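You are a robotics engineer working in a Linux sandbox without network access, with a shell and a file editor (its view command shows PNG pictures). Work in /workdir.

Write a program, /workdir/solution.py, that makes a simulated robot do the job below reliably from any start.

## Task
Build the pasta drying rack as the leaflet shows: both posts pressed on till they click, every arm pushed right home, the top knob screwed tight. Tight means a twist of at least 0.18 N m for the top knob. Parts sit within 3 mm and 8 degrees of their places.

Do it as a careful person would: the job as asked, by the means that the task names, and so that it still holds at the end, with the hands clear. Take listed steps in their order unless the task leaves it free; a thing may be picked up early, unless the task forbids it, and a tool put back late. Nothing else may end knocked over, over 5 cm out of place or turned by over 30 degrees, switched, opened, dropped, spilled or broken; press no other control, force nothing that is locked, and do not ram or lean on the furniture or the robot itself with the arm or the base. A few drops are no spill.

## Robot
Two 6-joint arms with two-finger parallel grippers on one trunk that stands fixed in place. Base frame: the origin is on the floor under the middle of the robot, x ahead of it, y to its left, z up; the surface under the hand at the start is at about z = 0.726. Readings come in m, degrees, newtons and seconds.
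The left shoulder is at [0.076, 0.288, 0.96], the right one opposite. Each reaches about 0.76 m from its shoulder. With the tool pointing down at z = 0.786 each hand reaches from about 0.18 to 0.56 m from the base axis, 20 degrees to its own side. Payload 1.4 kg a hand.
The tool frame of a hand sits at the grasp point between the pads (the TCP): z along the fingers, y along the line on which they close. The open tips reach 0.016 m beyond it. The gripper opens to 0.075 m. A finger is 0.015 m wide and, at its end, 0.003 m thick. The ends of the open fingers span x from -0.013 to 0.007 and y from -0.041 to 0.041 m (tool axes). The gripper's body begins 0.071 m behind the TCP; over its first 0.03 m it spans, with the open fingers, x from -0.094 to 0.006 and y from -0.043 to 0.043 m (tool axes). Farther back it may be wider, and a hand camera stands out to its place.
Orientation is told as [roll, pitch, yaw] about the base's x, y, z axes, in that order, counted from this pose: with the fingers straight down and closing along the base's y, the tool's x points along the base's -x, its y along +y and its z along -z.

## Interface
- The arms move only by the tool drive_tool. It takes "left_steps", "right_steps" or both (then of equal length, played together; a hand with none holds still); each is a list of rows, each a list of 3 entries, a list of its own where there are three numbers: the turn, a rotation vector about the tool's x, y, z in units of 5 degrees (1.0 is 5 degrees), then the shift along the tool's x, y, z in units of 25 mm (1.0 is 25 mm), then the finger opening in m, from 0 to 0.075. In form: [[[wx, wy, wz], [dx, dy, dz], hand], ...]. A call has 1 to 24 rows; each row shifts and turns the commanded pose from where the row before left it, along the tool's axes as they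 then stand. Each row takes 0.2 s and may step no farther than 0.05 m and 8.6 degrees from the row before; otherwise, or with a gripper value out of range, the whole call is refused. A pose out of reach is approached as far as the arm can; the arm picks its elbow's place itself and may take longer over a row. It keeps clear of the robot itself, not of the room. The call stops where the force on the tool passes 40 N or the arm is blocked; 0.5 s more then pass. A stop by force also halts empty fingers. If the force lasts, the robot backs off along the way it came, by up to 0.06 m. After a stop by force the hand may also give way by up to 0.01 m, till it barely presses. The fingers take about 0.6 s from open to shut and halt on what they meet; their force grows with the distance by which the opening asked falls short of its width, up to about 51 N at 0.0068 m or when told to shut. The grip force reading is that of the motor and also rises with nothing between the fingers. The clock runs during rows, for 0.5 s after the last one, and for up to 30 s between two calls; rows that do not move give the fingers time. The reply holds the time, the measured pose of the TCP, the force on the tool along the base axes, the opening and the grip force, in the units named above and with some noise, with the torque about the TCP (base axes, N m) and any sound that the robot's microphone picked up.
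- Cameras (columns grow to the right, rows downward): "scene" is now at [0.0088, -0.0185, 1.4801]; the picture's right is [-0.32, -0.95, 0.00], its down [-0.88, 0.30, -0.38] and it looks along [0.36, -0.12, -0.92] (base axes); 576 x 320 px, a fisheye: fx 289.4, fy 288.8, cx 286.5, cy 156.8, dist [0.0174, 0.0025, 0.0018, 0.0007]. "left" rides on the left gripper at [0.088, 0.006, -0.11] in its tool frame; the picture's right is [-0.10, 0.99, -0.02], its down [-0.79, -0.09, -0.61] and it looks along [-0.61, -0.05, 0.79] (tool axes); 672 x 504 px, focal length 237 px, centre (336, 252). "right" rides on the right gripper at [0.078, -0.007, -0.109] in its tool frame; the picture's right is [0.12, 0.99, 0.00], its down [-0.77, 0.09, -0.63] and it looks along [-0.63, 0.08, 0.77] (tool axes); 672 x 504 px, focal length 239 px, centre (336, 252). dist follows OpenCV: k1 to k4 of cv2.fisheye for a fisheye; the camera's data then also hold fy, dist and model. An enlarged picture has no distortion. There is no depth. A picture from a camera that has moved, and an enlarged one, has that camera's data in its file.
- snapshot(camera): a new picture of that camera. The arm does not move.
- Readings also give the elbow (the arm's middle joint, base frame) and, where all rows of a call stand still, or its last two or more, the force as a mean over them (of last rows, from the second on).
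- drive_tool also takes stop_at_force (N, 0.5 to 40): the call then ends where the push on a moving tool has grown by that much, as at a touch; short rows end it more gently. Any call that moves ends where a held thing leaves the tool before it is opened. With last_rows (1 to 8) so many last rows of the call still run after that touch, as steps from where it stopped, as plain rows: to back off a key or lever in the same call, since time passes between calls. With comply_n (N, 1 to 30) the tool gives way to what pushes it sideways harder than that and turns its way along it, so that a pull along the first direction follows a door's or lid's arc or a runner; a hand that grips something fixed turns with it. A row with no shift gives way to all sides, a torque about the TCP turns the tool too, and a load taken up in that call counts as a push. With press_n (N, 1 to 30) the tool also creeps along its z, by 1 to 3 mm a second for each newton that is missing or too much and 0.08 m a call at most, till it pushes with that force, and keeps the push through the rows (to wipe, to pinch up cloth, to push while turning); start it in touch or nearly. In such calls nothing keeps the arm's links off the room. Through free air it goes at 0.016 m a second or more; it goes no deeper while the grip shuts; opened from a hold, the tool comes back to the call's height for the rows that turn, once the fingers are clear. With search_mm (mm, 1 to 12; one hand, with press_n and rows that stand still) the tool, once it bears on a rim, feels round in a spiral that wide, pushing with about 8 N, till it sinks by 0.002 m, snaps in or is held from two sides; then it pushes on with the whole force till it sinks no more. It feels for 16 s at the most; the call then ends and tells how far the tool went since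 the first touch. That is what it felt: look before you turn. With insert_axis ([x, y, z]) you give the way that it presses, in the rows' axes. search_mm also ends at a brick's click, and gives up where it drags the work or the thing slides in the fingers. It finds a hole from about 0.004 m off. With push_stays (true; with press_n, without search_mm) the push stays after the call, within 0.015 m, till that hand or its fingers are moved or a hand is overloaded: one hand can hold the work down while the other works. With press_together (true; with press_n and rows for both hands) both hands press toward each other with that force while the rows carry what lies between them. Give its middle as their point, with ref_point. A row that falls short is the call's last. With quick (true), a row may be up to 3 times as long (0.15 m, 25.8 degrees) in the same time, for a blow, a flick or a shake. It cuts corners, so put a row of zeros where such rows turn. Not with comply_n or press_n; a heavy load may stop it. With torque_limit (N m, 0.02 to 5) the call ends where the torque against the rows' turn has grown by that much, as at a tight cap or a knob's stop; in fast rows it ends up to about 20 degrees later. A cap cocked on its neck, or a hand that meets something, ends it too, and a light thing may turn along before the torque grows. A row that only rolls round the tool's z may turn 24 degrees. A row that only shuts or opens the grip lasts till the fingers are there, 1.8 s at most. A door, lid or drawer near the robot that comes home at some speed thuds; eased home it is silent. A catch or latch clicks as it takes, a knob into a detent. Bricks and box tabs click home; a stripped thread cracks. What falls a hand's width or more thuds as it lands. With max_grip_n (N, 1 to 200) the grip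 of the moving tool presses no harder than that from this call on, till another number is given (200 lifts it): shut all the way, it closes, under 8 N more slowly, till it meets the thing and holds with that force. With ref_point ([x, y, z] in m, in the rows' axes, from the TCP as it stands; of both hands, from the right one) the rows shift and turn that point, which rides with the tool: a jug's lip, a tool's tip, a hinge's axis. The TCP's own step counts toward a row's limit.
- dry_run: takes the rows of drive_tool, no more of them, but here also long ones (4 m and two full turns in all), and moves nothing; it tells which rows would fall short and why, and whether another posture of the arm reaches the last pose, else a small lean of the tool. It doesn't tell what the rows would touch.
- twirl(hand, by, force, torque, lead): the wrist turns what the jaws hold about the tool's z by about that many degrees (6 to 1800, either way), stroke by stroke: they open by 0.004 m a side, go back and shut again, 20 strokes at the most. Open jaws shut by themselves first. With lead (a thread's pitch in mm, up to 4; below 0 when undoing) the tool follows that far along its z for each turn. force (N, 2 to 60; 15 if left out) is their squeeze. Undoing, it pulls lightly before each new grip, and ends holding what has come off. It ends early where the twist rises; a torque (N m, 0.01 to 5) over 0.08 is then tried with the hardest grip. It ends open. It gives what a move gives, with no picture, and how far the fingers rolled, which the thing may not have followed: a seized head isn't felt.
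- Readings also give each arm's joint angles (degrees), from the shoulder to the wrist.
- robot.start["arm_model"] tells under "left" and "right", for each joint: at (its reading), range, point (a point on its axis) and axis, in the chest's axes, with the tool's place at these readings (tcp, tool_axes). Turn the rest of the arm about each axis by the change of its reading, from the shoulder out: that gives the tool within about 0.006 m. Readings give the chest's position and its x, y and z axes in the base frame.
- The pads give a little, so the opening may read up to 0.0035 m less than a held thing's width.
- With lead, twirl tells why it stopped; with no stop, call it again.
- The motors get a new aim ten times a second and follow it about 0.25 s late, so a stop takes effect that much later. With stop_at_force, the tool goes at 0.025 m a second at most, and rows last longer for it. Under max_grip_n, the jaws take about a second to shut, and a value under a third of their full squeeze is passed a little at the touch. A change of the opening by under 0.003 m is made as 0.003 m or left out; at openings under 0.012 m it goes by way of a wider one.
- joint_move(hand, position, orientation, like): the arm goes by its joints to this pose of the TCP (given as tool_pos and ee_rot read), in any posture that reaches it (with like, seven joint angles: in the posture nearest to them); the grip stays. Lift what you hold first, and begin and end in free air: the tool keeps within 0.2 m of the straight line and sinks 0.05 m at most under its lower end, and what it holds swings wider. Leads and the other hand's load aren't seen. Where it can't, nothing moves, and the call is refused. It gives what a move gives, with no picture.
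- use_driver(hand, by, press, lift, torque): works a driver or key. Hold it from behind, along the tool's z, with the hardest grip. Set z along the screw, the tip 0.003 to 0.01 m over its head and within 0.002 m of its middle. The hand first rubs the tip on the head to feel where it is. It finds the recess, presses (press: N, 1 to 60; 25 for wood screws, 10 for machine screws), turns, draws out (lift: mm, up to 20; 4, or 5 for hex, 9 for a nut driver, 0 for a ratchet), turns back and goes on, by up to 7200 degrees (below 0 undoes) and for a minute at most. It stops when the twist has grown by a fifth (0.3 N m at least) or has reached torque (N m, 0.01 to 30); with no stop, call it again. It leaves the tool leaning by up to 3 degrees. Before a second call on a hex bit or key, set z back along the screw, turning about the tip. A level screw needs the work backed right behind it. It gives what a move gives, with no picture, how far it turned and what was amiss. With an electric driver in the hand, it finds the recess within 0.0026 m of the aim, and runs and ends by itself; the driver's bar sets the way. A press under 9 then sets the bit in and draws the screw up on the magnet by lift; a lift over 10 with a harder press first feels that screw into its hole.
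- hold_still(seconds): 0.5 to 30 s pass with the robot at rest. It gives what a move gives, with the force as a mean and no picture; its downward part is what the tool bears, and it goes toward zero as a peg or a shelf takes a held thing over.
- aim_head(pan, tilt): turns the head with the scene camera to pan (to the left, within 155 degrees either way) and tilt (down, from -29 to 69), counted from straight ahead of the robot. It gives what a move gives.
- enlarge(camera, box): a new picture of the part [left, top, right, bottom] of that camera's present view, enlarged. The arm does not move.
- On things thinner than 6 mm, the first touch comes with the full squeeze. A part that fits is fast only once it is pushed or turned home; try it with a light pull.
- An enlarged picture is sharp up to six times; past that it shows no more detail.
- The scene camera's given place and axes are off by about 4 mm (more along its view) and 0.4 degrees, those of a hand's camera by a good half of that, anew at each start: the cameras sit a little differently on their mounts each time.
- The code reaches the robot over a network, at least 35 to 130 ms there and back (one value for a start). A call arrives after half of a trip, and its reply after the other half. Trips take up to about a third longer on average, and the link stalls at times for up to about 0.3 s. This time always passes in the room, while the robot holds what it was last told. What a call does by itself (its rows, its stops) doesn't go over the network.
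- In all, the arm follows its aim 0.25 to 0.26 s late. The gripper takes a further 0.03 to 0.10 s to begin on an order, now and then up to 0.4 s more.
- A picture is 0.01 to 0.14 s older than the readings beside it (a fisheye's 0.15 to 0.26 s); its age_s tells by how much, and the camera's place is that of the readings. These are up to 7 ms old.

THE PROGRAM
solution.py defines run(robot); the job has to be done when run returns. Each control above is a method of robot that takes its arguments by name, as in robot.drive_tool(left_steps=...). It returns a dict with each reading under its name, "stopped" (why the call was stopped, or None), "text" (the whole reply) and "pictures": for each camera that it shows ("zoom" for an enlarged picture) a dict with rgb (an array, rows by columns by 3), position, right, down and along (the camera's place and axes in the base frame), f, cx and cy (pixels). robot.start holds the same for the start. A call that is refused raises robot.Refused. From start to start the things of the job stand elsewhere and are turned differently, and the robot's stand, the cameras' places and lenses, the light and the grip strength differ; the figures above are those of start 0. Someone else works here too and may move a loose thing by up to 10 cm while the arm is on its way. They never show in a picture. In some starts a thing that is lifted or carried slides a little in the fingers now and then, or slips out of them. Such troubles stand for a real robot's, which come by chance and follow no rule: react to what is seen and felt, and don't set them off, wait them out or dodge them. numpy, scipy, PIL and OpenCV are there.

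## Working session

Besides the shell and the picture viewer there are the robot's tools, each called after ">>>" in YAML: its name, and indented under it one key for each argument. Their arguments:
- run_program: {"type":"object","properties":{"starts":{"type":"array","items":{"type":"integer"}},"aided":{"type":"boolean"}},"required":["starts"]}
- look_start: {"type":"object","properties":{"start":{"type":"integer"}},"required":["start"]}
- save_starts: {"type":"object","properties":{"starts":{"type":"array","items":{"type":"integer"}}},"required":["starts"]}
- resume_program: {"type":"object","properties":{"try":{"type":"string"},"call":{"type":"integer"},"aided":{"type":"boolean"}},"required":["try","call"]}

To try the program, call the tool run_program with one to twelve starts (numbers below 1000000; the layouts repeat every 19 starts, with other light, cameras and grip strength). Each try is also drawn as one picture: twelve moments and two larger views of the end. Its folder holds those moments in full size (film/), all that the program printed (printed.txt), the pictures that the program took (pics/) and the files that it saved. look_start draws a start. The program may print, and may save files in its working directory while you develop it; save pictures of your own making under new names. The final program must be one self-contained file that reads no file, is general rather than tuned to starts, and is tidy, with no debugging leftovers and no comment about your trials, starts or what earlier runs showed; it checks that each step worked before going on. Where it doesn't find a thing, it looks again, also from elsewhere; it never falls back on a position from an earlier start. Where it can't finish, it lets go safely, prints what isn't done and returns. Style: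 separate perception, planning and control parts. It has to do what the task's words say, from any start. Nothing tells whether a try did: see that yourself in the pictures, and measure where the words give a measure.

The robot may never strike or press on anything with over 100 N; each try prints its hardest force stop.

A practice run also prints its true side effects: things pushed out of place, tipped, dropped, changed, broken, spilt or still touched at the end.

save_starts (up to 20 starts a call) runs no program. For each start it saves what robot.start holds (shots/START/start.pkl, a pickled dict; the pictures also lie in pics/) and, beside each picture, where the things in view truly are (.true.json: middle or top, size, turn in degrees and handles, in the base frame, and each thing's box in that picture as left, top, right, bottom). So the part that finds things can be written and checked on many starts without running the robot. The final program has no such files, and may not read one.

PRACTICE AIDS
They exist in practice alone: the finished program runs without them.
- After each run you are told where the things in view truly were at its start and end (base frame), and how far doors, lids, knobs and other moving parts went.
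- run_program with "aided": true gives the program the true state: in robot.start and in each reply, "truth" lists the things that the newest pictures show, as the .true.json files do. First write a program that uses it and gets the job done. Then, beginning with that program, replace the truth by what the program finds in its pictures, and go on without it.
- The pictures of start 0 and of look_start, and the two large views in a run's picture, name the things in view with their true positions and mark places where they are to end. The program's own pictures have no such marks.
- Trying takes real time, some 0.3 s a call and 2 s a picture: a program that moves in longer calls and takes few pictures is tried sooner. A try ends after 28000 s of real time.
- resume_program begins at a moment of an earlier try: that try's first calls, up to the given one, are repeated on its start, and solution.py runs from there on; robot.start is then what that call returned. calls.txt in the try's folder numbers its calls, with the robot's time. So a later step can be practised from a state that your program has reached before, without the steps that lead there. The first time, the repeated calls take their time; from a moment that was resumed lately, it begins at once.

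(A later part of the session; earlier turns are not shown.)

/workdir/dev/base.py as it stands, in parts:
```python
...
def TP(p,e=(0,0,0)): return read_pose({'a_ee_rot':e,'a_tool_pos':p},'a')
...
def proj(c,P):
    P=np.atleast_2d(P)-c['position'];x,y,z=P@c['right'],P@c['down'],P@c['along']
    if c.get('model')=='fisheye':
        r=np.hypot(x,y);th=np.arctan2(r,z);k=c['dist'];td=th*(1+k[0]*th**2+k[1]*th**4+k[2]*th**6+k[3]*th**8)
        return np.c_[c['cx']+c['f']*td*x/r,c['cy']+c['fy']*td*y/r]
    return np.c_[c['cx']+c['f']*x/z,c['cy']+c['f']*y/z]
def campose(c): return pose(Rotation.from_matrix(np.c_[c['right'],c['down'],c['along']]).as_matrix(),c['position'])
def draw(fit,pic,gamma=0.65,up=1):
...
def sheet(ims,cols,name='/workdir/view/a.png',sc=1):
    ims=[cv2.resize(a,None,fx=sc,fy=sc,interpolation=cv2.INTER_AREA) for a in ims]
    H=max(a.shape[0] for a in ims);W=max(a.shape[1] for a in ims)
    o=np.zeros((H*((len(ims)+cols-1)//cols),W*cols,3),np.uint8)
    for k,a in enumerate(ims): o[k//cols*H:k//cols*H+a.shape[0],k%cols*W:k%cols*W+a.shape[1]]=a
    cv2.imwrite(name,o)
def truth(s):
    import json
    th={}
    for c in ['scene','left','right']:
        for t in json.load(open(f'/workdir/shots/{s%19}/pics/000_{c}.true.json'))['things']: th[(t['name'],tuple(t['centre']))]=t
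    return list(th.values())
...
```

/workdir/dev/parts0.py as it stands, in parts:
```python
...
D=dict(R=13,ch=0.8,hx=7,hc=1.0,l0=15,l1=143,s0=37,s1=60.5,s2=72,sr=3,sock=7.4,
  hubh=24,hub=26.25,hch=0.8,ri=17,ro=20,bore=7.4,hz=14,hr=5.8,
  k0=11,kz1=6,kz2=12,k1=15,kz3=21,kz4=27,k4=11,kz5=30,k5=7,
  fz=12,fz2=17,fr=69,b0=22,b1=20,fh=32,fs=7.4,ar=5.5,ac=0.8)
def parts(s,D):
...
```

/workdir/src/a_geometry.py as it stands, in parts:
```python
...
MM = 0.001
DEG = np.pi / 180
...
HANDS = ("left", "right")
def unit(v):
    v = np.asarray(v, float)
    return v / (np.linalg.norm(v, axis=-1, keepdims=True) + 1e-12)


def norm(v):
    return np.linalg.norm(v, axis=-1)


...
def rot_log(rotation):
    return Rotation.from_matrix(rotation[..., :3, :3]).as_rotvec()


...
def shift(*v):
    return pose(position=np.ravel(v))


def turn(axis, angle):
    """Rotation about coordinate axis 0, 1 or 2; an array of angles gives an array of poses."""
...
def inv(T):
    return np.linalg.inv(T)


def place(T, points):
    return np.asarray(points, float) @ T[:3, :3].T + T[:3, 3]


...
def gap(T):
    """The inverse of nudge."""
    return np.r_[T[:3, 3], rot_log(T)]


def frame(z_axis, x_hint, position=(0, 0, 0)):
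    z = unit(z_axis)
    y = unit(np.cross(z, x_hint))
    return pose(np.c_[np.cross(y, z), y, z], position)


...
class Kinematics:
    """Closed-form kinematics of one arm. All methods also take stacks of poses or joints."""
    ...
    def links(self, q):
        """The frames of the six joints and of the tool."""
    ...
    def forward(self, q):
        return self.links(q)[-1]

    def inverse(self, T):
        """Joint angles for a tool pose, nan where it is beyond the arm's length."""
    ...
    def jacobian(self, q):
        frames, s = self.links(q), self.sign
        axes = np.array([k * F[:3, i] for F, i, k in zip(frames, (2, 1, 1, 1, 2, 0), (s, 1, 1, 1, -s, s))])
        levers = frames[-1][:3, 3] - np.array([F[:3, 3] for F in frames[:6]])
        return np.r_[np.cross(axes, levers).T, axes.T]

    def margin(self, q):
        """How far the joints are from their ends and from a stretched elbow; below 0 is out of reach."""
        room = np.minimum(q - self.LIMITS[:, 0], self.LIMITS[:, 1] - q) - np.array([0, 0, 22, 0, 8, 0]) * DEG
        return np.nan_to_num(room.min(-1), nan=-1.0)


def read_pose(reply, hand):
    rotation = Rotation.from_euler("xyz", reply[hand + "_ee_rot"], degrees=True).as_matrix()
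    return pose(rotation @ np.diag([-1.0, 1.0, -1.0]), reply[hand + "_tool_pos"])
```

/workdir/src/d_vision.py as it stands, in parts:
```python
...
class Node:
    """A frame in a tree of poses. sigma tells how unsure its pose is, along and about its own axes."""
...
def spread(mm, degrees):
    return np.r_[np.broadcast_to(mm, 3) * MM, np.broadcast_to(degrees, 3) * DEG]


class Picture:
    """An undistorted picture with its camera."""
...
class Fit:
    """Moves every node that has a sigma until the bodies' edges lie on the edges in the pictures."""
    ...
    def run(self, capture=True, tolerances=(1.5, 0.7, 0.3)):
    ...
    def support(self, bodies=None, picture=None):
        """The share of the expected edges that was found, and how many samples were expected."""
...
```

View /workdir/view/a.png

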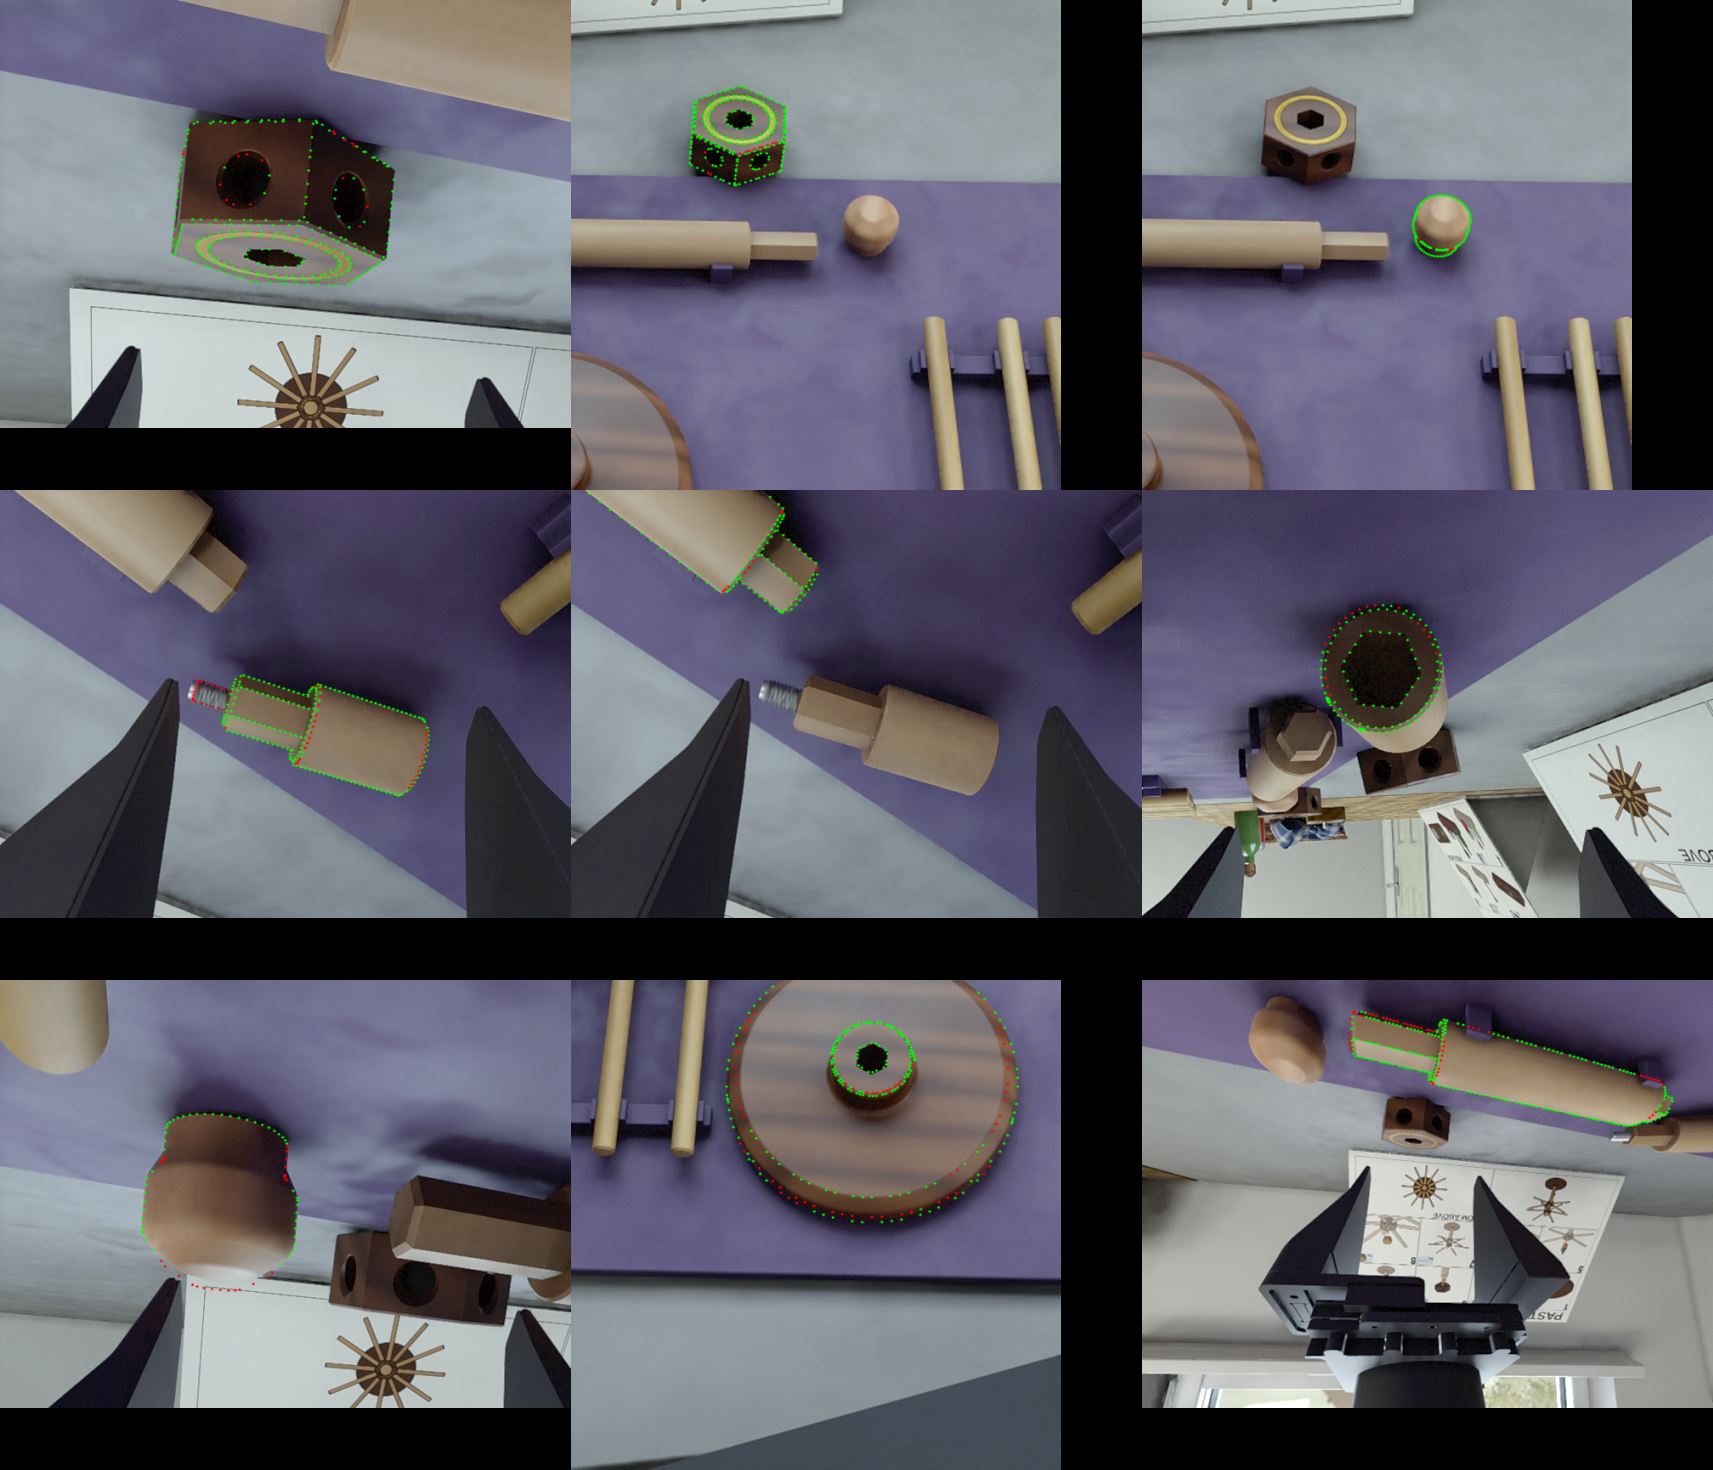

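```bash
cd /workdir; cat >> dev/parts0.py <<'E'
D.update({'R': 13, 'ch': 1.0, 'hx': 7.5, 'hc': 1.1, 'l0': 14.7, 'l1': 142.3, 's0': 37, 's1': 60.3, 's2': 72, 'sr': 3, 'sock': 7.5, 'hubh': 24.3, 'hub': 26.25, 'hch': 0.8, 'ri': 17.5, 'ro': 20.75, 'bore': 7.5, 'hz': 14.35, 'hr': 6.0, 'k0': 12.1, 'kz1': 6.75, 'kz2': 11, 'k1': 15, 'kz3': 21, 'kz4': 27, 'k4': 10.25, 'kz5': 29, 'k5': 6, 'fz': 12, 'fz2': 17, 'fr': 69.25, 'b0': 22.5, 'b1': 20.5, 'fh': 32, 'fs': 7.5})
def truth_bodies(st,P,s,c):
    B=[]
    for t in truth(st):
        z=np.mean(t['foot_top_z']+[t['centre'][2]]);p=t['centre'][:2]+[z]
        if t['name']=='drying arm': B.append(Node(shift(p)@turn(2,(t['yaw']%180+0.4)*DEG)@turn(1,np.pi/2)@shift(0,0,-.0703*s),None,P['arm']))
        if t['name']=='rack foot': B.append(Node(shift(p)@turn(2,t['yaw']*DEG)@shift(0,0,-.016*s),None,P['foot']))
        if t['name']=='long post': B.append(Node(shift(p)@turn(2,t['yaw']*DEG)@turn(0,np.pi/2)@shift(0,0,-.09*s),None,P['long']))
    return B
E
cat > dev/c1.py <<'E'
exec(open('dev/parts0.py').read())
s=0.995;P=parts(s,D);B=truth_bodies(1,P,s,None)
log=pickle.load(open('runs/006_start1/log.pkl','rb'))[:144]
K={h:Kinematics(h,[0,0,0.96]) for h in HANDS}
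out=[];ims=[]
for i,(tag,h,q,c) in enumerate(log):
    if tag!='pic':continue
    T=read_pose(log[i-1][3],h);best=None
    for a in (-5,-2.5,0,2.5,5):
        tool=Node(campose(c)@turn(2,a*DEG)@inv(campose(c))@T,sigma=spread(5,2.5));p=Picture(c,Node(inv(T)@campose(c),tool))
        Fit([p],B).run(tolerances=(3,));f=Fit([p],B,free={tool:spread(4,1)}).run()
        if best is None or f.support()[0]>best.support()[0]:best=f
    Tt=best.pictures[0].camera.parent.local;qm=K[h].inverse(T)
    prev=[l for l in log[:i-1] if l[1]==h][-1][2]
    out.append((h,qm,Tt,best.support()[0],np.sign(q-prev)))
    if len(out)%6==0: ims.append(draw(best,best.pictures[0]))
    print(h[0],'%.2f'%best.support()[0],' '.join('%4.0f'%x for x in qm/DEG),'|',' '.join('%5.1f'%x for x in gap(inv(T)@Tt)/spread(1,1)),'|',' '.join('%5.1f'%x for x in (K[h].inverse(Tt)-qm)/DEG))
pickle.dump(out,open('dev/cal1.pkl','wb'))
sheet(ims[:6],3,sc=0.7)
E
python3 dev/c1.py
```

```text
l 0.90   37  -26  126   47   57  -56 |  -3.6  -0.3  -1.8   0.0  -0.0   3.0 |   0.8  -0.6  -0.3   0.5   0.4  -2.2
l 0.60   39   19  108   17   80  -40 |   1.0  -0.4  -0.9   0.3  -0.1   3.4 |   0.1  -0.5   0.7  -0.2  -0.3  -3.4
l 0.88   59  -11  143  -10  106  -22 |   1.4  -1.0  -0.1   0.8   0.0   3.9 |   0.3   0.0   0.3   0.1  -0.5  -3.7
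l 0.75   65   13  125   17  114   64 |   1.7   6.1   2.7  -0.2   0.5   3.4 |  -0.4   0.2   0.6  -0.5  -0.6  -3.6
l 0.78   76    0  132   10  136   38 |   5.4   2.5   1.9   0.1   0.3   3.8 |   0.1   0.6   0.6  -0.8  -0.2  -3.5
l 0.57   44    5  111   17   95  -59 |  -3.1  -1.6   0.2   0.5  -0.5   3.6 |   0.5  -0.1   0.4  -0.1  -0.3  -3.2
l 0.88   14   18  118   27   60   33 |   0.9   0.5  -2.3   0.5   0.2   3.2 |  -0.1  -0.4  -0.0   0.4  -0.5  -3.3
l 0.88   46   21  106   11   90  -23 |   2.7   0.2   0.1   0.6   0.1   3.3 |  -0.1  -0.2   0.6  -0.2  -0.5  -3.4
l 0.90   45   41   71   38   90   78 |   0.5   4.2   2.3  -0.7   0.7   3.3 |  -0.1   0.9  -1.1   1.2  -0.5  -3.4
l 0.78   52   39   64   63  100  -42 |  -1.3  -1.4   4.4   0.5   0.1   2.9 |   0.2   0.5   0.3  -0.2  -0.3  -2.5
l 0.94   42    6  103   47   94   44 |   2.8   1.3   0.5   0.0   0.5   3.4 |   0.3   0.2  -0.0   0.2  -0.2  -3.1
l 0.84   54   30   73   68   89   53 |   1.8   2.2   3.1  -0.2   0.3   3.1 |   0.2   0.2   0.4  -0.3  -0.1  -2.9
l 0.80   50   32   81   43   70  -16 |   0.6  -0.4   1.6  -0.1   0.4   3.1 |   0.4   0.1   0.0   0.1   0.3  -2.8
l 0.74   52   18  100   24   95   88 |   0.3   7.0   1.9  -0.8   0.6   3.4 |  -0.2   0.3   0.2   0.3  -0.6  -3.5
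l 0.84   31    1  136    5   89   25 |   2.9  -0.2  -1.2  -0.1  -0.1   3.4 |   0.9  -0.5   0.5  -0.1   0.7  -2.7
l 0.80   83   27   94   49  127  -23 |  -0.5  -4.4   4.6   0.7   0.4   3.4 |   0.2   0.9   0.3  -0.3  -0.4  -2.7
l 0.87   17   -7  131   23   57  -27 |  -1.1   0.5  -0.2   0.8  -0.4   3.0 |  -0.2   0.0  -0.1   0.2  -1.0  -3.2
l 0.63   59   12  120    7  112   96 |   0.6   7.5   1.1  -0.7   0.4   3.8 |  -0.1   0.1   0.4   0.1  -0.6  -3.6
l 0.90   42   15  120   -2   85  -19 |   1.4  -0.7  -1.1   0.6   0.0   3.4 |   0.1  -0.3   0.5   0.1  -0.5  -3.3
l 0.81   32   17  120   20   79   43 |   1.6   2.5  -1.2   0.2   0.4   3.3 |  -0.0  -0.2   0.1   0.3  -0.4  -3.4
l 0.63   42   30   85   33   85  -55 |   1.1  -0.7   0.8   0.3  -0.5   3.0 |  -0.1  -0.5   1.2  -0.8  -0.6  -3.1
l 0.90   38   44   39   72   82  -22 |  -2.8  -2.2  -0.3   0.1   0.4   3.5 |   0.7   1.2  -2.6   1.7   0.4  -2.9
l 0.64   50   31  112  -15   80  -35 |   3.7   0.4   0.8   0.8   0.4   3.5 |  -0.2   0.3   0.0   0.5  -0.6  -3.7
l 0.89   52   28   90   40   84  -56 |   0.3  -0.9   2.4   0.5  -0.1   3.0 |   0.1   0.1   0.5  -0.2  -0.3  -2.9
l 0.86   57  -17  144    5   89    1 |   3.6  -0.4   0.0   0.2   0.3   3.7 |   0.7  -0.2   0.6  -0.2   0.3  -3.3
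l 0.88   64   34   91   36  127   53 |   3.4   4.2   4.3  -0.1   0.7   3.4 |  -0.3   0.4   0.5  -0.4  -0.6  -3.4
l 0.84   52   18   90   51   73  -11 |   0.7  -1.7   3.4  -0.1   0.4   3.2 |   0.8   0.2   0.2  -0.2   0.5  -2.5
l 0.82   39   12  144  -35   68  -15 |   1.8  -2.2  -2.4   0.1   0.4   4.0 |   0.7  -0.8   0.9   0.2   0.6  -3.8
l 0.93   43   22   76   77   92   92 |   0.7   3.1   1.5  -0.2   0.7   2.7 |  -0.2  -0.1   0.5  -0.3  -0.7  -2.9
l 0.84   19   23  122    1   38    5 |   1.2  -0.2  -2.0   0.5   0.1   3.1 |  -0.1  -0.5   0.4   0.4  -0.5  -3.3
l 0.94   62   34   72   63  118   48 |   4.0   0.5   2.8  -0.0   0.8   3.3 |   0.1   0.6  -0.1   0.2  -0.6  -2.9
l 0.84   18   17  106   65   36  -99 |  -2.6   3.2  -1.3  -0.8  -0.9   3.3 |  -0.3  -0.5   0.4  -0.5  -0.9  -2.9
l 0.73   46   15  132  -19  101   13 |  -0.8   3.6   5.4  -0.4   0.9   3.5 |  -0.3   1.3  -1.8   1.4   0.0  -3.5
l 0.76   78   35   78   52  127   -7 |   0.8  -4.6   4.9   0.5   0.7   3.5 |   0.2   1.2  -0.2   0.1  -0.3  -2.7
l 0.90   19   33   83   61   55    8 |  -1.1   2.3  -0.5   0.4  -0.3   3.0 |  -0.2  -0.0   0.1  -0.3  -0.3  -3.0
l 0.92   36   15   92   64   72   76 |   0.2   3.1   0.7   0.0   0.4   2.8 |  -0.1  -0.1   0.4  -0.2  -0.4  -3.0
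r 0.93   79    9   98   70  140   99 |  -3.4   0.0   1.8  -0.1  -0.6   0.1 |  -0.3  -0.3   0.3  -0.5   0.6  -0.5
r 0.85   -1   -4  142   23   49  -16 |   2.5  -0.3   1.4   0.6   0.9   1.1 |   0.4   0.4  -0.1   0.3   0.9   1.0
r 0.89   38  -18  117   57   84   65 |  -2.7  -2.4   0.9   0.9  -0.6   0.7 |  -0.3   0.2  -0.1   0.4   0.8   0.4
r 0.93   29   10  107   46   98   14 |   0.5   0.9  -0.7   0.7   0.7   0.4 |   0.4   0.6  -0.9   1.2   0.7   0.9
r 0.89   80   10  110   46  142   97 |  -2.0  -0.6   2.0  -0.1  -0.9  -0.0 |  -0.1  -0.0   0.4  -0.5   0.9  -0.2
```

```bash
cd /workdir; cat > dev/c2.py <<'E'
exec(open('dev/parts0.py').read())
K=Kinematics('left',[0,0,0.96]);O=[o for o in pickle.load(open('dev/cal1.pkl','rb')) if o[0]=='left' and o[3]>0.7]
def grav(q):
    F=K.links(q);J=K.jacobian(q);com=F[-1][:3,:3]@np.array([-0.035,0,-0.1])
    return J.T@np.r_[-Z,np.cross(com,-Z)]
def feats(q,d,mode):
    T=K.forward(q);J=K.jacobian(q);A=np.zeros((6,6));A[:3,:3]=A[3:,3:]=T[:3,:3].T;J=A@J*DEG;g=grav(q)
    cols=[J,np.diag(spread(2,0.25))]
    if 'g' in mode: cols.append(J[:,3:]*np.tanh(g[3:]/[0.01,0.005,0.001]))
    if 'f' in mode: cols.append(J[:,1:]*g[1:]/[0.4,0.3,0.15,0.07,0.01])
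    if 'd' in mode: cols.append(J*d)
    return np.hstack(cols)
for mode in ('','g','f','gf','gd','gfd'):
    W=1/spread(1,0.2)
    A=np.vstack([feats(o[1],o[4],mode)*W[:,None] for o in O]);b=np.concatenate([gap(inv(K.forward(o[1]))@o[2])*W for o in O])
    R=np.eye(A.shape[1]);R[5,5]=0.1
    x=np.linalg.solve(A.T@A+R,A.T@b);r=((b-A@x).reshape(-1,6)/W/spread(1,1))
    print(mode,r.std(0).round(2),'off',x[:6].round(2),'cam',(x[6:12]*[2,2,2,.25,.25,.25]).round(2),x[12:].round(2))
E
python3 dev/c2.py
```

```text
 [1.54 1.6  1.83 0.29 0.29 0.26] off [-0.21  0.12  0.48 -0.26 -0.73 -3.43] cam [-1.27 -1.6  -0.53 -0.27 -0.04  0.04] []
g [1.55 1.5  1.86 0.28 0.27 0.27] off [-0.19  0.1   0.47 -0.47 -0.7  -3.4 ] cam [-1.33 -1.65 -0.37 -0.24 -0.05  0.04] [ 0.29  0.01 -0.01]
f [1.53 1.52 1.79 0.26 0.26 0.27] off [-0.19 -0.63  0.25 -0.28 -0.71 -3.4 ] cam [-1.2  -1.5   0.04 -0.26 -0.03  0.04] [ 0.68  0.24  0.38  0.08 -0.01]
gf [1.53 1.46 1.81 0.26 0.25 0.28] off [-0.18 -0.57  0.32 -0.41 -0.69 -3.39] cam [-1.25 -1.57 -0.01 -0.24 -0.04  0.04] [ 0.21 -0.   -0.07  0.63  0.17  0.19  0.07  0.18]
gd [1.53 1.33 1.79 0.26 0.27 0.26] off [-0.15  0.13  0.51 -0.43 -0.68 -3.38] cam [-1.34 -1.45 -0.79 -0.25 -0.07  0.04] [ 0.2  -0.   -0.06 -0.1  -0.04 -0.13 -0.09 -0.08 -0.04]
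gfd [1.54 1.33 1.77 0.25 0.25 0.26] off [-0.15 -0.36  0.21 -0.41 -0.69 -3.37] cam [-1.28 -1.41 -0.6  -0.25 -0.05  0.04] [ 0.16  0.03 -0.08  0.48  0.33  0.09 -0.03  0.04 -0.1  -0.06 -0.11 -0.06 -0.07 -0.04]
```

```bash
cd /workdir
cat > dev/t.py <<'E'
def run(robot):
    K={h:Kinematics(h,robot.start['chest position']) for h in HANDS}
    cmd={};log=[];grip={h:0.075 for h in HANDS};last=[robot.start]
    def go(h,qs,tag):
        rows=[]
        for q in qs:
            T=K[h].forward(q);g=gap(inv(cmd[h])@T);cmd[h]=T
            rows.append([list(g[3:]/DEG/5),list(g[:3]/0.025),grip[h]])
        for i in range(0,len(rows),24):
            r=last[0]=robot.drive_tool(**{h+'_steps':rows[i:i+24]})
            if r['stopped'] or 'short' in r['text']: print([k+str(v) for k,v in r.items() if 'reach' in k],r['stopped']);pickle.dump(log,open('log.pkl','wb'));raise SystemExit
        log.append((tag,h,np.array(qs[-1]),r));return K[h].inverse(read_pose(r,h))
    def path(h,q1):
        q0=K[h].inverse(cmd[h]);n=2
        while True:
            qs=np.linspace(q0,q1,n+1);T=K[h].forward(qs);D=inv(T[:-1])@T[1:]
            if norm(D[:,:3,3]).max()<0.04 and norm(rot_log(D)).max()<8*DEG: return list(qs[1:])+[q1,q1]
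            n+=1
    for h,y in(('left',0.36),('right',-0.45)):
        r=robot.joint_move(hand=h,position=[0.28,y,0.97],orientation=[0,0,0]);cmd[h]=TP([0.28,y,0.97])
    robot.aim_head(pan=10,tilt=50)
    c=robot.snapshot(camera='scene')['pictures']['scene']
    h='left';rng=np.random.default_rng(0)
    def pic(name,box):log.append(('pic',name,last[0],robot.enlarge(camera=name,box=[int(x) for x in box])['pictures']['zoom']))
    for ax in (1,0):
        best=None
        for i in range(6000):
            p=np.array([rng.uniform(.35,.5),rng.uniform(-.1,.15),rng.uniform(0.95,1.1)]);v=unit(p-c['position'])*rng.choice([-1,1]);z=unit(np.cross(v,rng.normal(size=3)))
            T=frame(z,v if ax==0 else np.cross(v,z),p)@shift(0.02,0,0.06);m=K[h].margin(K[h].inverse(T))
            if best is None or m>best[0]:best=(m,T)
        print(best[0]/DEG);go(h,path(h,K[h].inverse(best[1])),'mv')
        u,v=proj(c,place(best[1],[-.02,0,-.1]))[0];pic('scene',[u-85,v-85,u+85,v+85])
        u,v=proj(c,place(best[1],[-.03,0,-.035]))[0];pic('scene',[u-45,v-45,u+45,v+45])
    q=K[h].inverse(TP([0.45,0.1,0.95],[0,-40,-20]));go(h,path(h,q),'mv')
    for g in (0.075,0.04,0.0):
        grip[h]=g;go(h,[q]*6,'g');pic('left',[216,180,456,360])
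    F=np.array([[.3,.3],[1.25,.7],[1.0,.75],[.65,.6],[.7,.75],[.6,.55]])*DEG
    for mode in ('ff','dither','slow'):
      for k in range(7):
        T=TP([0.38,0.12,0.93]+rng.normal(size=3)*0.006,np.array([0,-20,-40])+rng.normal(size=3)*2);qt=K[h].inverse(T);qm=K[h].inverse(read_pose(last[0],h));E=[]
        for it in range(4 if mode=='ff' else 2):
            e=qt-qm
            if mode=='ff': qc=qt+np.where(e>0,F[:,1],-F[:,0])*(abs(e)>0.07*DEG);qm=go(h,[qc]*3,mode)
            elif mode=='dither': qm=go(h,[qt+(F[:,1]-F[:,0])/2+(-1)**i*a*F.mean(1) for i,a in enumerate(np.linspace(2.6,0.4,22))]+[qt+(F[:,1]-F[:,0])/2],mode)
            else: qm=go(h,[qt-F[:,0]-1*DEG]*3+list(np.linspace(qt+F[:,1]-1*DEG,qt+F[:,1],6))+[qt+F[:,1]]*2+[qt],mode)
            E.append((K[h].forward(qm)[:3,3]-T[:3,3])/MM)
        print(mode,norm(np.array(E)).round(1),E[-1].round(1),((qm-qt)/DEG).round(2))
    pickle.dump(log,open('log.pkl','wb'))
E
cat src/a_geometry.py dev/base.py dev/t.py > solution.py; cat > dev/g1.py <<'E'
exec(open('dev/parts0.py').read())
import glob
log=[l for l in pickle.load(open(sorted(glob.glob('runs/009*/log.pkl'))[-1],'rb')) if l[0]=='pic']
def plane(l,ax,off,ur,zr,k):
    T=read_pose(l[2],'left');K=Kinematics('left',[0,0,.96])
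    if l[1]=='scene':T=K.forward(K.inverse(T)+np.array([-0.21,0.12,0.48,-0.26,-0.73,-3.43])*DEG)
    u,z=np.meshgrid(np.arange(*ur,1/k),np.arange(*zr,1/k));P=np.zeros(u.shape+(3,));P[...,1-ax]=u;P[...,ax]=off;P[...,2]=z
    m=(proj(l[3],place(T,P.reshape(-1,3)*MM))-.5).reshape(u.shape+(2,)).astype(np.float32)
    im=(255*(cv2.remap(l[3]['rgb'][:,:,::-1].copy(),m,None,cv2.INTER_CUBIC)/255.)**0.55).astype(np.uint8);o=im.copy();st=20 if k<3 else 10
    for x in range(ur[0],ur[1],st): cv2.line(o,(int((x-ur[0])*k),0),(int((x-ur[0])*k),2000),(0,255,255) if x else (0,0,255));cv2.putText(im,str(x),(int((x-ur[0])*k),10),0,0.35,(0,255,0))
    for x in range(zr[0],zr[1],st): cv2.line(o,(0,int((x-zr[0])*k)),(2000,int((x-zr[0])*k)),(0,255,255) if x else (0,0,255));cv2.putText(im,str(x),(0,int((x-zr[0])*k)),0,0.35,(0,255,0))
    return cv2.addWeighted(im,.8,o,.2,0)
sheet([plane(log[0],1,0,(-140,140),(-260,40),2),plane(log[2],0,-30,(-140,140),(-260,40),2),log[4][3]['rgb'][:,60:620,::-1],plane(log[4],1,37.5,(-90,20),(-90,30),5),plane(log[4],1,-37.5,(-90,20),(-90,30),5),plane(log[3],0,-10,(-60,60),(-90,30),4.6)],3)
E
```

```text
(no output)
```

>>> run_program:
  starts: [1]

```text
start 1: the program crashed; ended at 24 s after 18 calls; force stops 0; side effects: none; picture: runs/009_start1/film.png
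truly, at the start (base frame, m): rack foot middle [0.348, -0.105, 0.759], turned 73.0 degrees; six-sided hub middle [0.53, -0.269, 0.751], turned -111.0 degrees; drying arm middle [0.398, -0.022, 0.757], turned 163.0 degrees; drying arm middle [0.409, 0.016, 0.757], turned 163.0 degrees; drying arm middle [0.421, 0.053, 0.757], turned 163.0 degrees; drying arm middle [0.432, 0.091, 0.757], turned -16.0 degrees; drying arm middle [0.443, 0.129, 0.757], turned 163.0 degrees; drying arm middle [0.454, 0.166, 0.757], turned 163.0 degrees; six-sided hub middle [0.42, -0.497, 0.755], turned -42.0 degrees; drying arm middle [0.313, -0.308, 0.757], turned 163.0 degrees; drying arm middle [0.302, -0.346, 0.757], turned 163.0 degrees; drying arm middle [0.296, -0.37, 0.757], turned 163.0 degrees; drying arm middle [0.279, -0.421, 0.757], turned 163.0 degrees; drying arm middle [0.268, -0.459, 0.757], turned -16.0 degrees; drying arm middle [0.257, -0.496, 0.757], turned 163.0 degrees; long post middle [0.468, -0.198, 0.756], turned -16.0 degrees
truly, at the end (base frame, m): rack foot middle [0.348, -0.105, 0.759], turned 73.0 degrees; six-sided hub middle [0.53, -0.269, 0.751], turned -111.0 degrees; drying arm middle [0.398, -0.022, 0.757], turned 163.0 degrees; drying arm middle [0.409, 0.016, 0.757], turned 163.0 degrees; drying arm middle [0.421, 0.053, 0.757], turned 163.0 degrees; drying arm middle [0.432, 0.091, 0.757], turned -16.0 degrees; drying arm middle [0.443, 0.129, 0.757], turned 163.0 degrees; drying arm middle [0.454, 0.166, 0.757], turned 163.0 degrees; six-sided hub middle [0.42, -0.497, 0.755], turned -42.0 degrees; drying arm middle [0.313, -0.308, 0.757], turned 163.0 degrees; drying arm middle [0.302, -0.346, 0.757], turned 163.0 degrees; drying arm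 middle [0.296, -0.37, 0.757], turned 163.0 degrees; drying arm middle [0.279, -0.421, 0.757], turned 163.0 degrees; drying arm middle [0.268, -0.459, 0.757], turned -16.0 degrees; drying arm middle [0.257, -0.496, 0.757], turned 163.0 degrees; long post middle [0.468, -0.198, 0.756], turned -16.0 degrees
25.860256836206666
26.874535143642984
Traceback (most recent call last):
  File "solution.py", line 236, in run
    if mode=='ff': qc=qt+np.where(e>0,F[:,1],-F[:,0])*(abs(e)>0.07*DEG);qm=go(h,[qc]*3,mode)
                                                                           ~~^^^^^^^^^^^^^^^
  File "solution.py", line 203, in go
    r=last[0]=robot.drive_tool(**{h+'_steps':rows[i:i+24]})
              ~~~~~~~~~~~~~~~~^^^^^^^^^^^^^^^^^^^^^^^^^^^^^
Refused: row 1 steps farther than a row can; nothing moved
```

```bash
cd /workdir; python3 dev/g1.py
```

```text
Traceback (most recent call last):
  File "/workdir/dev/g1.py", line 3, in <module>
    log=[l for l in pickle.load(open(sorted(glob.glob('runs/009*/log.pkl'))[-1],'rb')) if l[0]=='pic']
                                     ~~~~~~~~~~~~~~~~~~~~~~~~~~~~~~~~~~~~~~^^^^
IndexError: list index out of range
```

View /workdir/view/a.png

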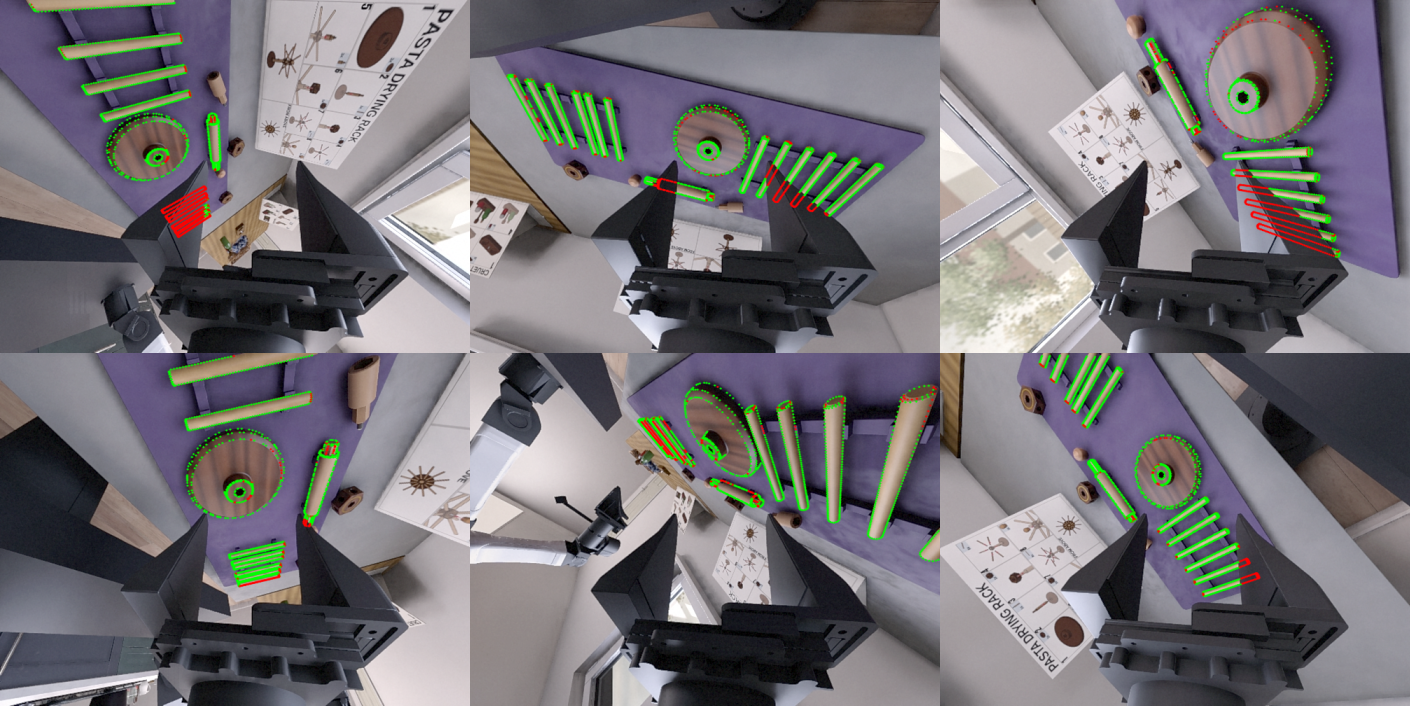

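```bash
cd /workdir; python3 - <<'E'
s=open('dev/t.py').read()
s=s.replace("    for mode in ('ff'","    pickle.dump(log,open('log.pkl','wb'))\n    for mode in ('ff'").replace("qm=K[h].inverse(read_pose(last[0],h));E=[]","qm=go(h,path(h,qt),'mv');E=[]").replace("(-1)**i*a*F.mean(1)","(-1)**i*a*F.mean(1)*[1,1,-1,1,1,1]").replace('2.6,0.4','2.2,0.6')
open('dev/t.py','w').write(s)
E
cat src/a_geometry.py dev/base.py dev/t.py > solution.py; sed -i 's/009/010/' dev/g1.py
```

```text
(no output)
```

>>> run_program:
  starts: [1]

```text
start 1: the program ran to its end; ended at 199 s after 94 calls; force stops 0; side effects: none; picture: runs/010_start1/film.png
truly, at the start (base frame, m): rack foot middle [0.348, -0.105, 0.759], turned 73.0 degrees; six-sided hub middle [0.53, -0.269, 0.751], turned -111.0 degrees; drying arm middle [0.398, -0.022, 0.757], turned 163.0 degrees; drying arm middle [0.409, 0.016, 0.757], turned 163.0 degrees; drying arm middle [0.421, 0.053, 0.757], turned 163.0 degrees; drying arm middle [0.432, 0.091, 0.757], turned -16.0 degrees; drying arm middle [0.443, 0.129, 0.757], turned 163.0 degrees; drying arm middle [0.454, 0.166, 0.757], turned 163.0 degrees; six-sided hub middle [0.42, -0.497, 0.755], turned -42.0 degrees; drying arm middle [0.313, -0.308, 0.757], turned 163.0 degrees; drying arm middle [0.302, -0.346, 0.757], turned 163.0 degrees; drying arm middle [0.296, -0.37, 0.757], turned 163.0 degrees; drying arm middle [0.279, -0.421, 0.757], turned 163.0 degrees; drying arm middle [0.268, -0.459, 0.757], turned -16.0 degrees; drying arm middle [0.257, -0.496, 0.757], turned 163.0 degrees; long post middle [0.468, -0.198, 0.756], turned -16.0 degrees
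truly, at the end (base frame, m): rack foot middle [0.348, -0.105, 0.759], turned 73.0 degrees; six-sided hub middle [0.53, -0.269, 0.751], turned -111.0 degrees; drying arm middle [0.398, -0.022, 0.757], turned 163.0 degrees; drying arm middle [0.409, 0.016, 0.757], turned 163.0 degrees; drying arm middle [0.421, 0.053, 0.757], turned 163.0 degrees; drying arm middle [0.432, 0.091, 0.757], turned -16.0 degrees; drying arm middle [0.443, 0.129, 0.757], turned 163.0 degrees; drying arm middle [0.454, 0.166, 0.757], turned 163.0 degrees; six-sided hub middle [0.42, -0.497, 0.755], turned -42.0 degrees; drying arm middle [0.313, -0.308, 0.757], turned 163.0 degrees; drying arm middle [0.302, -0.346, 0.757], turned 163.0 degrees; drying arm middle [0.296, -0.37, 0.757], turned 163.0 degrees; drying arm middle [0.279, -0.421, 0.757], turned 163.0 degrees; drying arm middle [0.268, -0.459, 0.757], turned -16.0 degrees; drying arm middle [0.257, -0.496, 0.757], turned 163.0 degrees; long post middle [0.468, -0.198, 0.756], turned -16.0 degrees
25.860256836206666
26.874535143642984
ff [2.  1.5 1.7 2.1] [0.6 0.1 2. ] [-0.06 -0.19 -0.19  0.13  0.    0.07]
ff [1.5 1.2 1.2 0.7] [ 0.7 -0.  -0.1] [-0.1   0.02  0.02 -0.17 -0.11  0.02]
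ff [0.5 0.6 0.4 0.8] [-0.5 -0.6  0.2] [ 0.13 -0.04  0.    0.04  0.01 -0.03]
ff [1.2 1.8 1.2 0.6] [-0.4 -0.2  0.3] [-0.03 -0.13  0.09 -0.02 -0.18  0.  ]
ff [0.9 1.  1.1 0.4] [0.1 0.3 0.1] [-0.06  0.01 -0.04  0.07 -0.04 -0.12]
ff [2.5 2.6 2.3 0.5] [ 0.2 -0.4  0.3] [ 0.04  0.05 -0.12  0.07 -0.01 -0.03]
ff [3.3 2.9 2.5 1.9] [0.9 0.8 1.5] [-0.19 -0.33  0.12 -0.18 -0.06 -0.04]
dither [1.1 1. ] [ 0.6  0.4 -0.7] [-0.07  0.24 -0.17  0.11  0.05 -0.1 ]
dither [3.  2.7] [1.4 2.2 0.5] [-0.24 -0.19  0.16 -0.19  0.38 -0.06]
dither [1.4 1.3] [-0.3  0.9  0.9] [ 0.13 -0.38  0.3  -0.13  0.46 -0.17]
dither [2.  1.4] [ 0.2  1.  -0.9] [-0.1   0.18 -0.04  0.11  0.1  -0.04]
dither [1.9 1.6] [0.6 1.5 0.1] [-0.09 -0.09  0.1  -0.05  0.33 -0.01]
dither [1.7 1.6] [-0.5  0.6  1.4] [ 0.1  -0.37  0.16  0.02  0.32  0.04]
dither [1.1 1. ] [ 0.9 -0.3 -0.3] [-0.04  0.47 -0.54  0.36 -0.01  0.01]
slow [3.7 3.2] [1.4 0.1 2.8] [-0.07 -0.39 -0.08 -0.11  0.06 -0.12]
slow [0.7 1.9] [ 0.3 -0.1  1.9] [-0.07 -0.53  0.31 -0.37 -0.2  -0.28]
slow [2.1 3.5] [ 1.9 -0.5  2.9] [-0.03 -0.19 -0.32 -0.06  0.07 -0.06]
slow [4.  2.7] [-0.1  0.2  2.7] [-0.04 -0.59  0.21 -0.14 -0.03  0.07]
slow [4.7 4.2] [ 1.1 -0.4  4. ] [-0.04 -0.48 -0.19  0.03 -0.08 -0.26]
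slow [2.9 3.6] [ 1.  -0.6  3.4] [ 0.01 -0.33 -0.31  0.13 -0.02 -0.07]
slow [4.3 4. ] [ 1.  -0.3  3.9] [-0.07 -0.33 -0.42  0.3  -0.15 -0.19]
```

```bash
cd /workdir; python3 dev/g1.py
```

```text
(no output)
```

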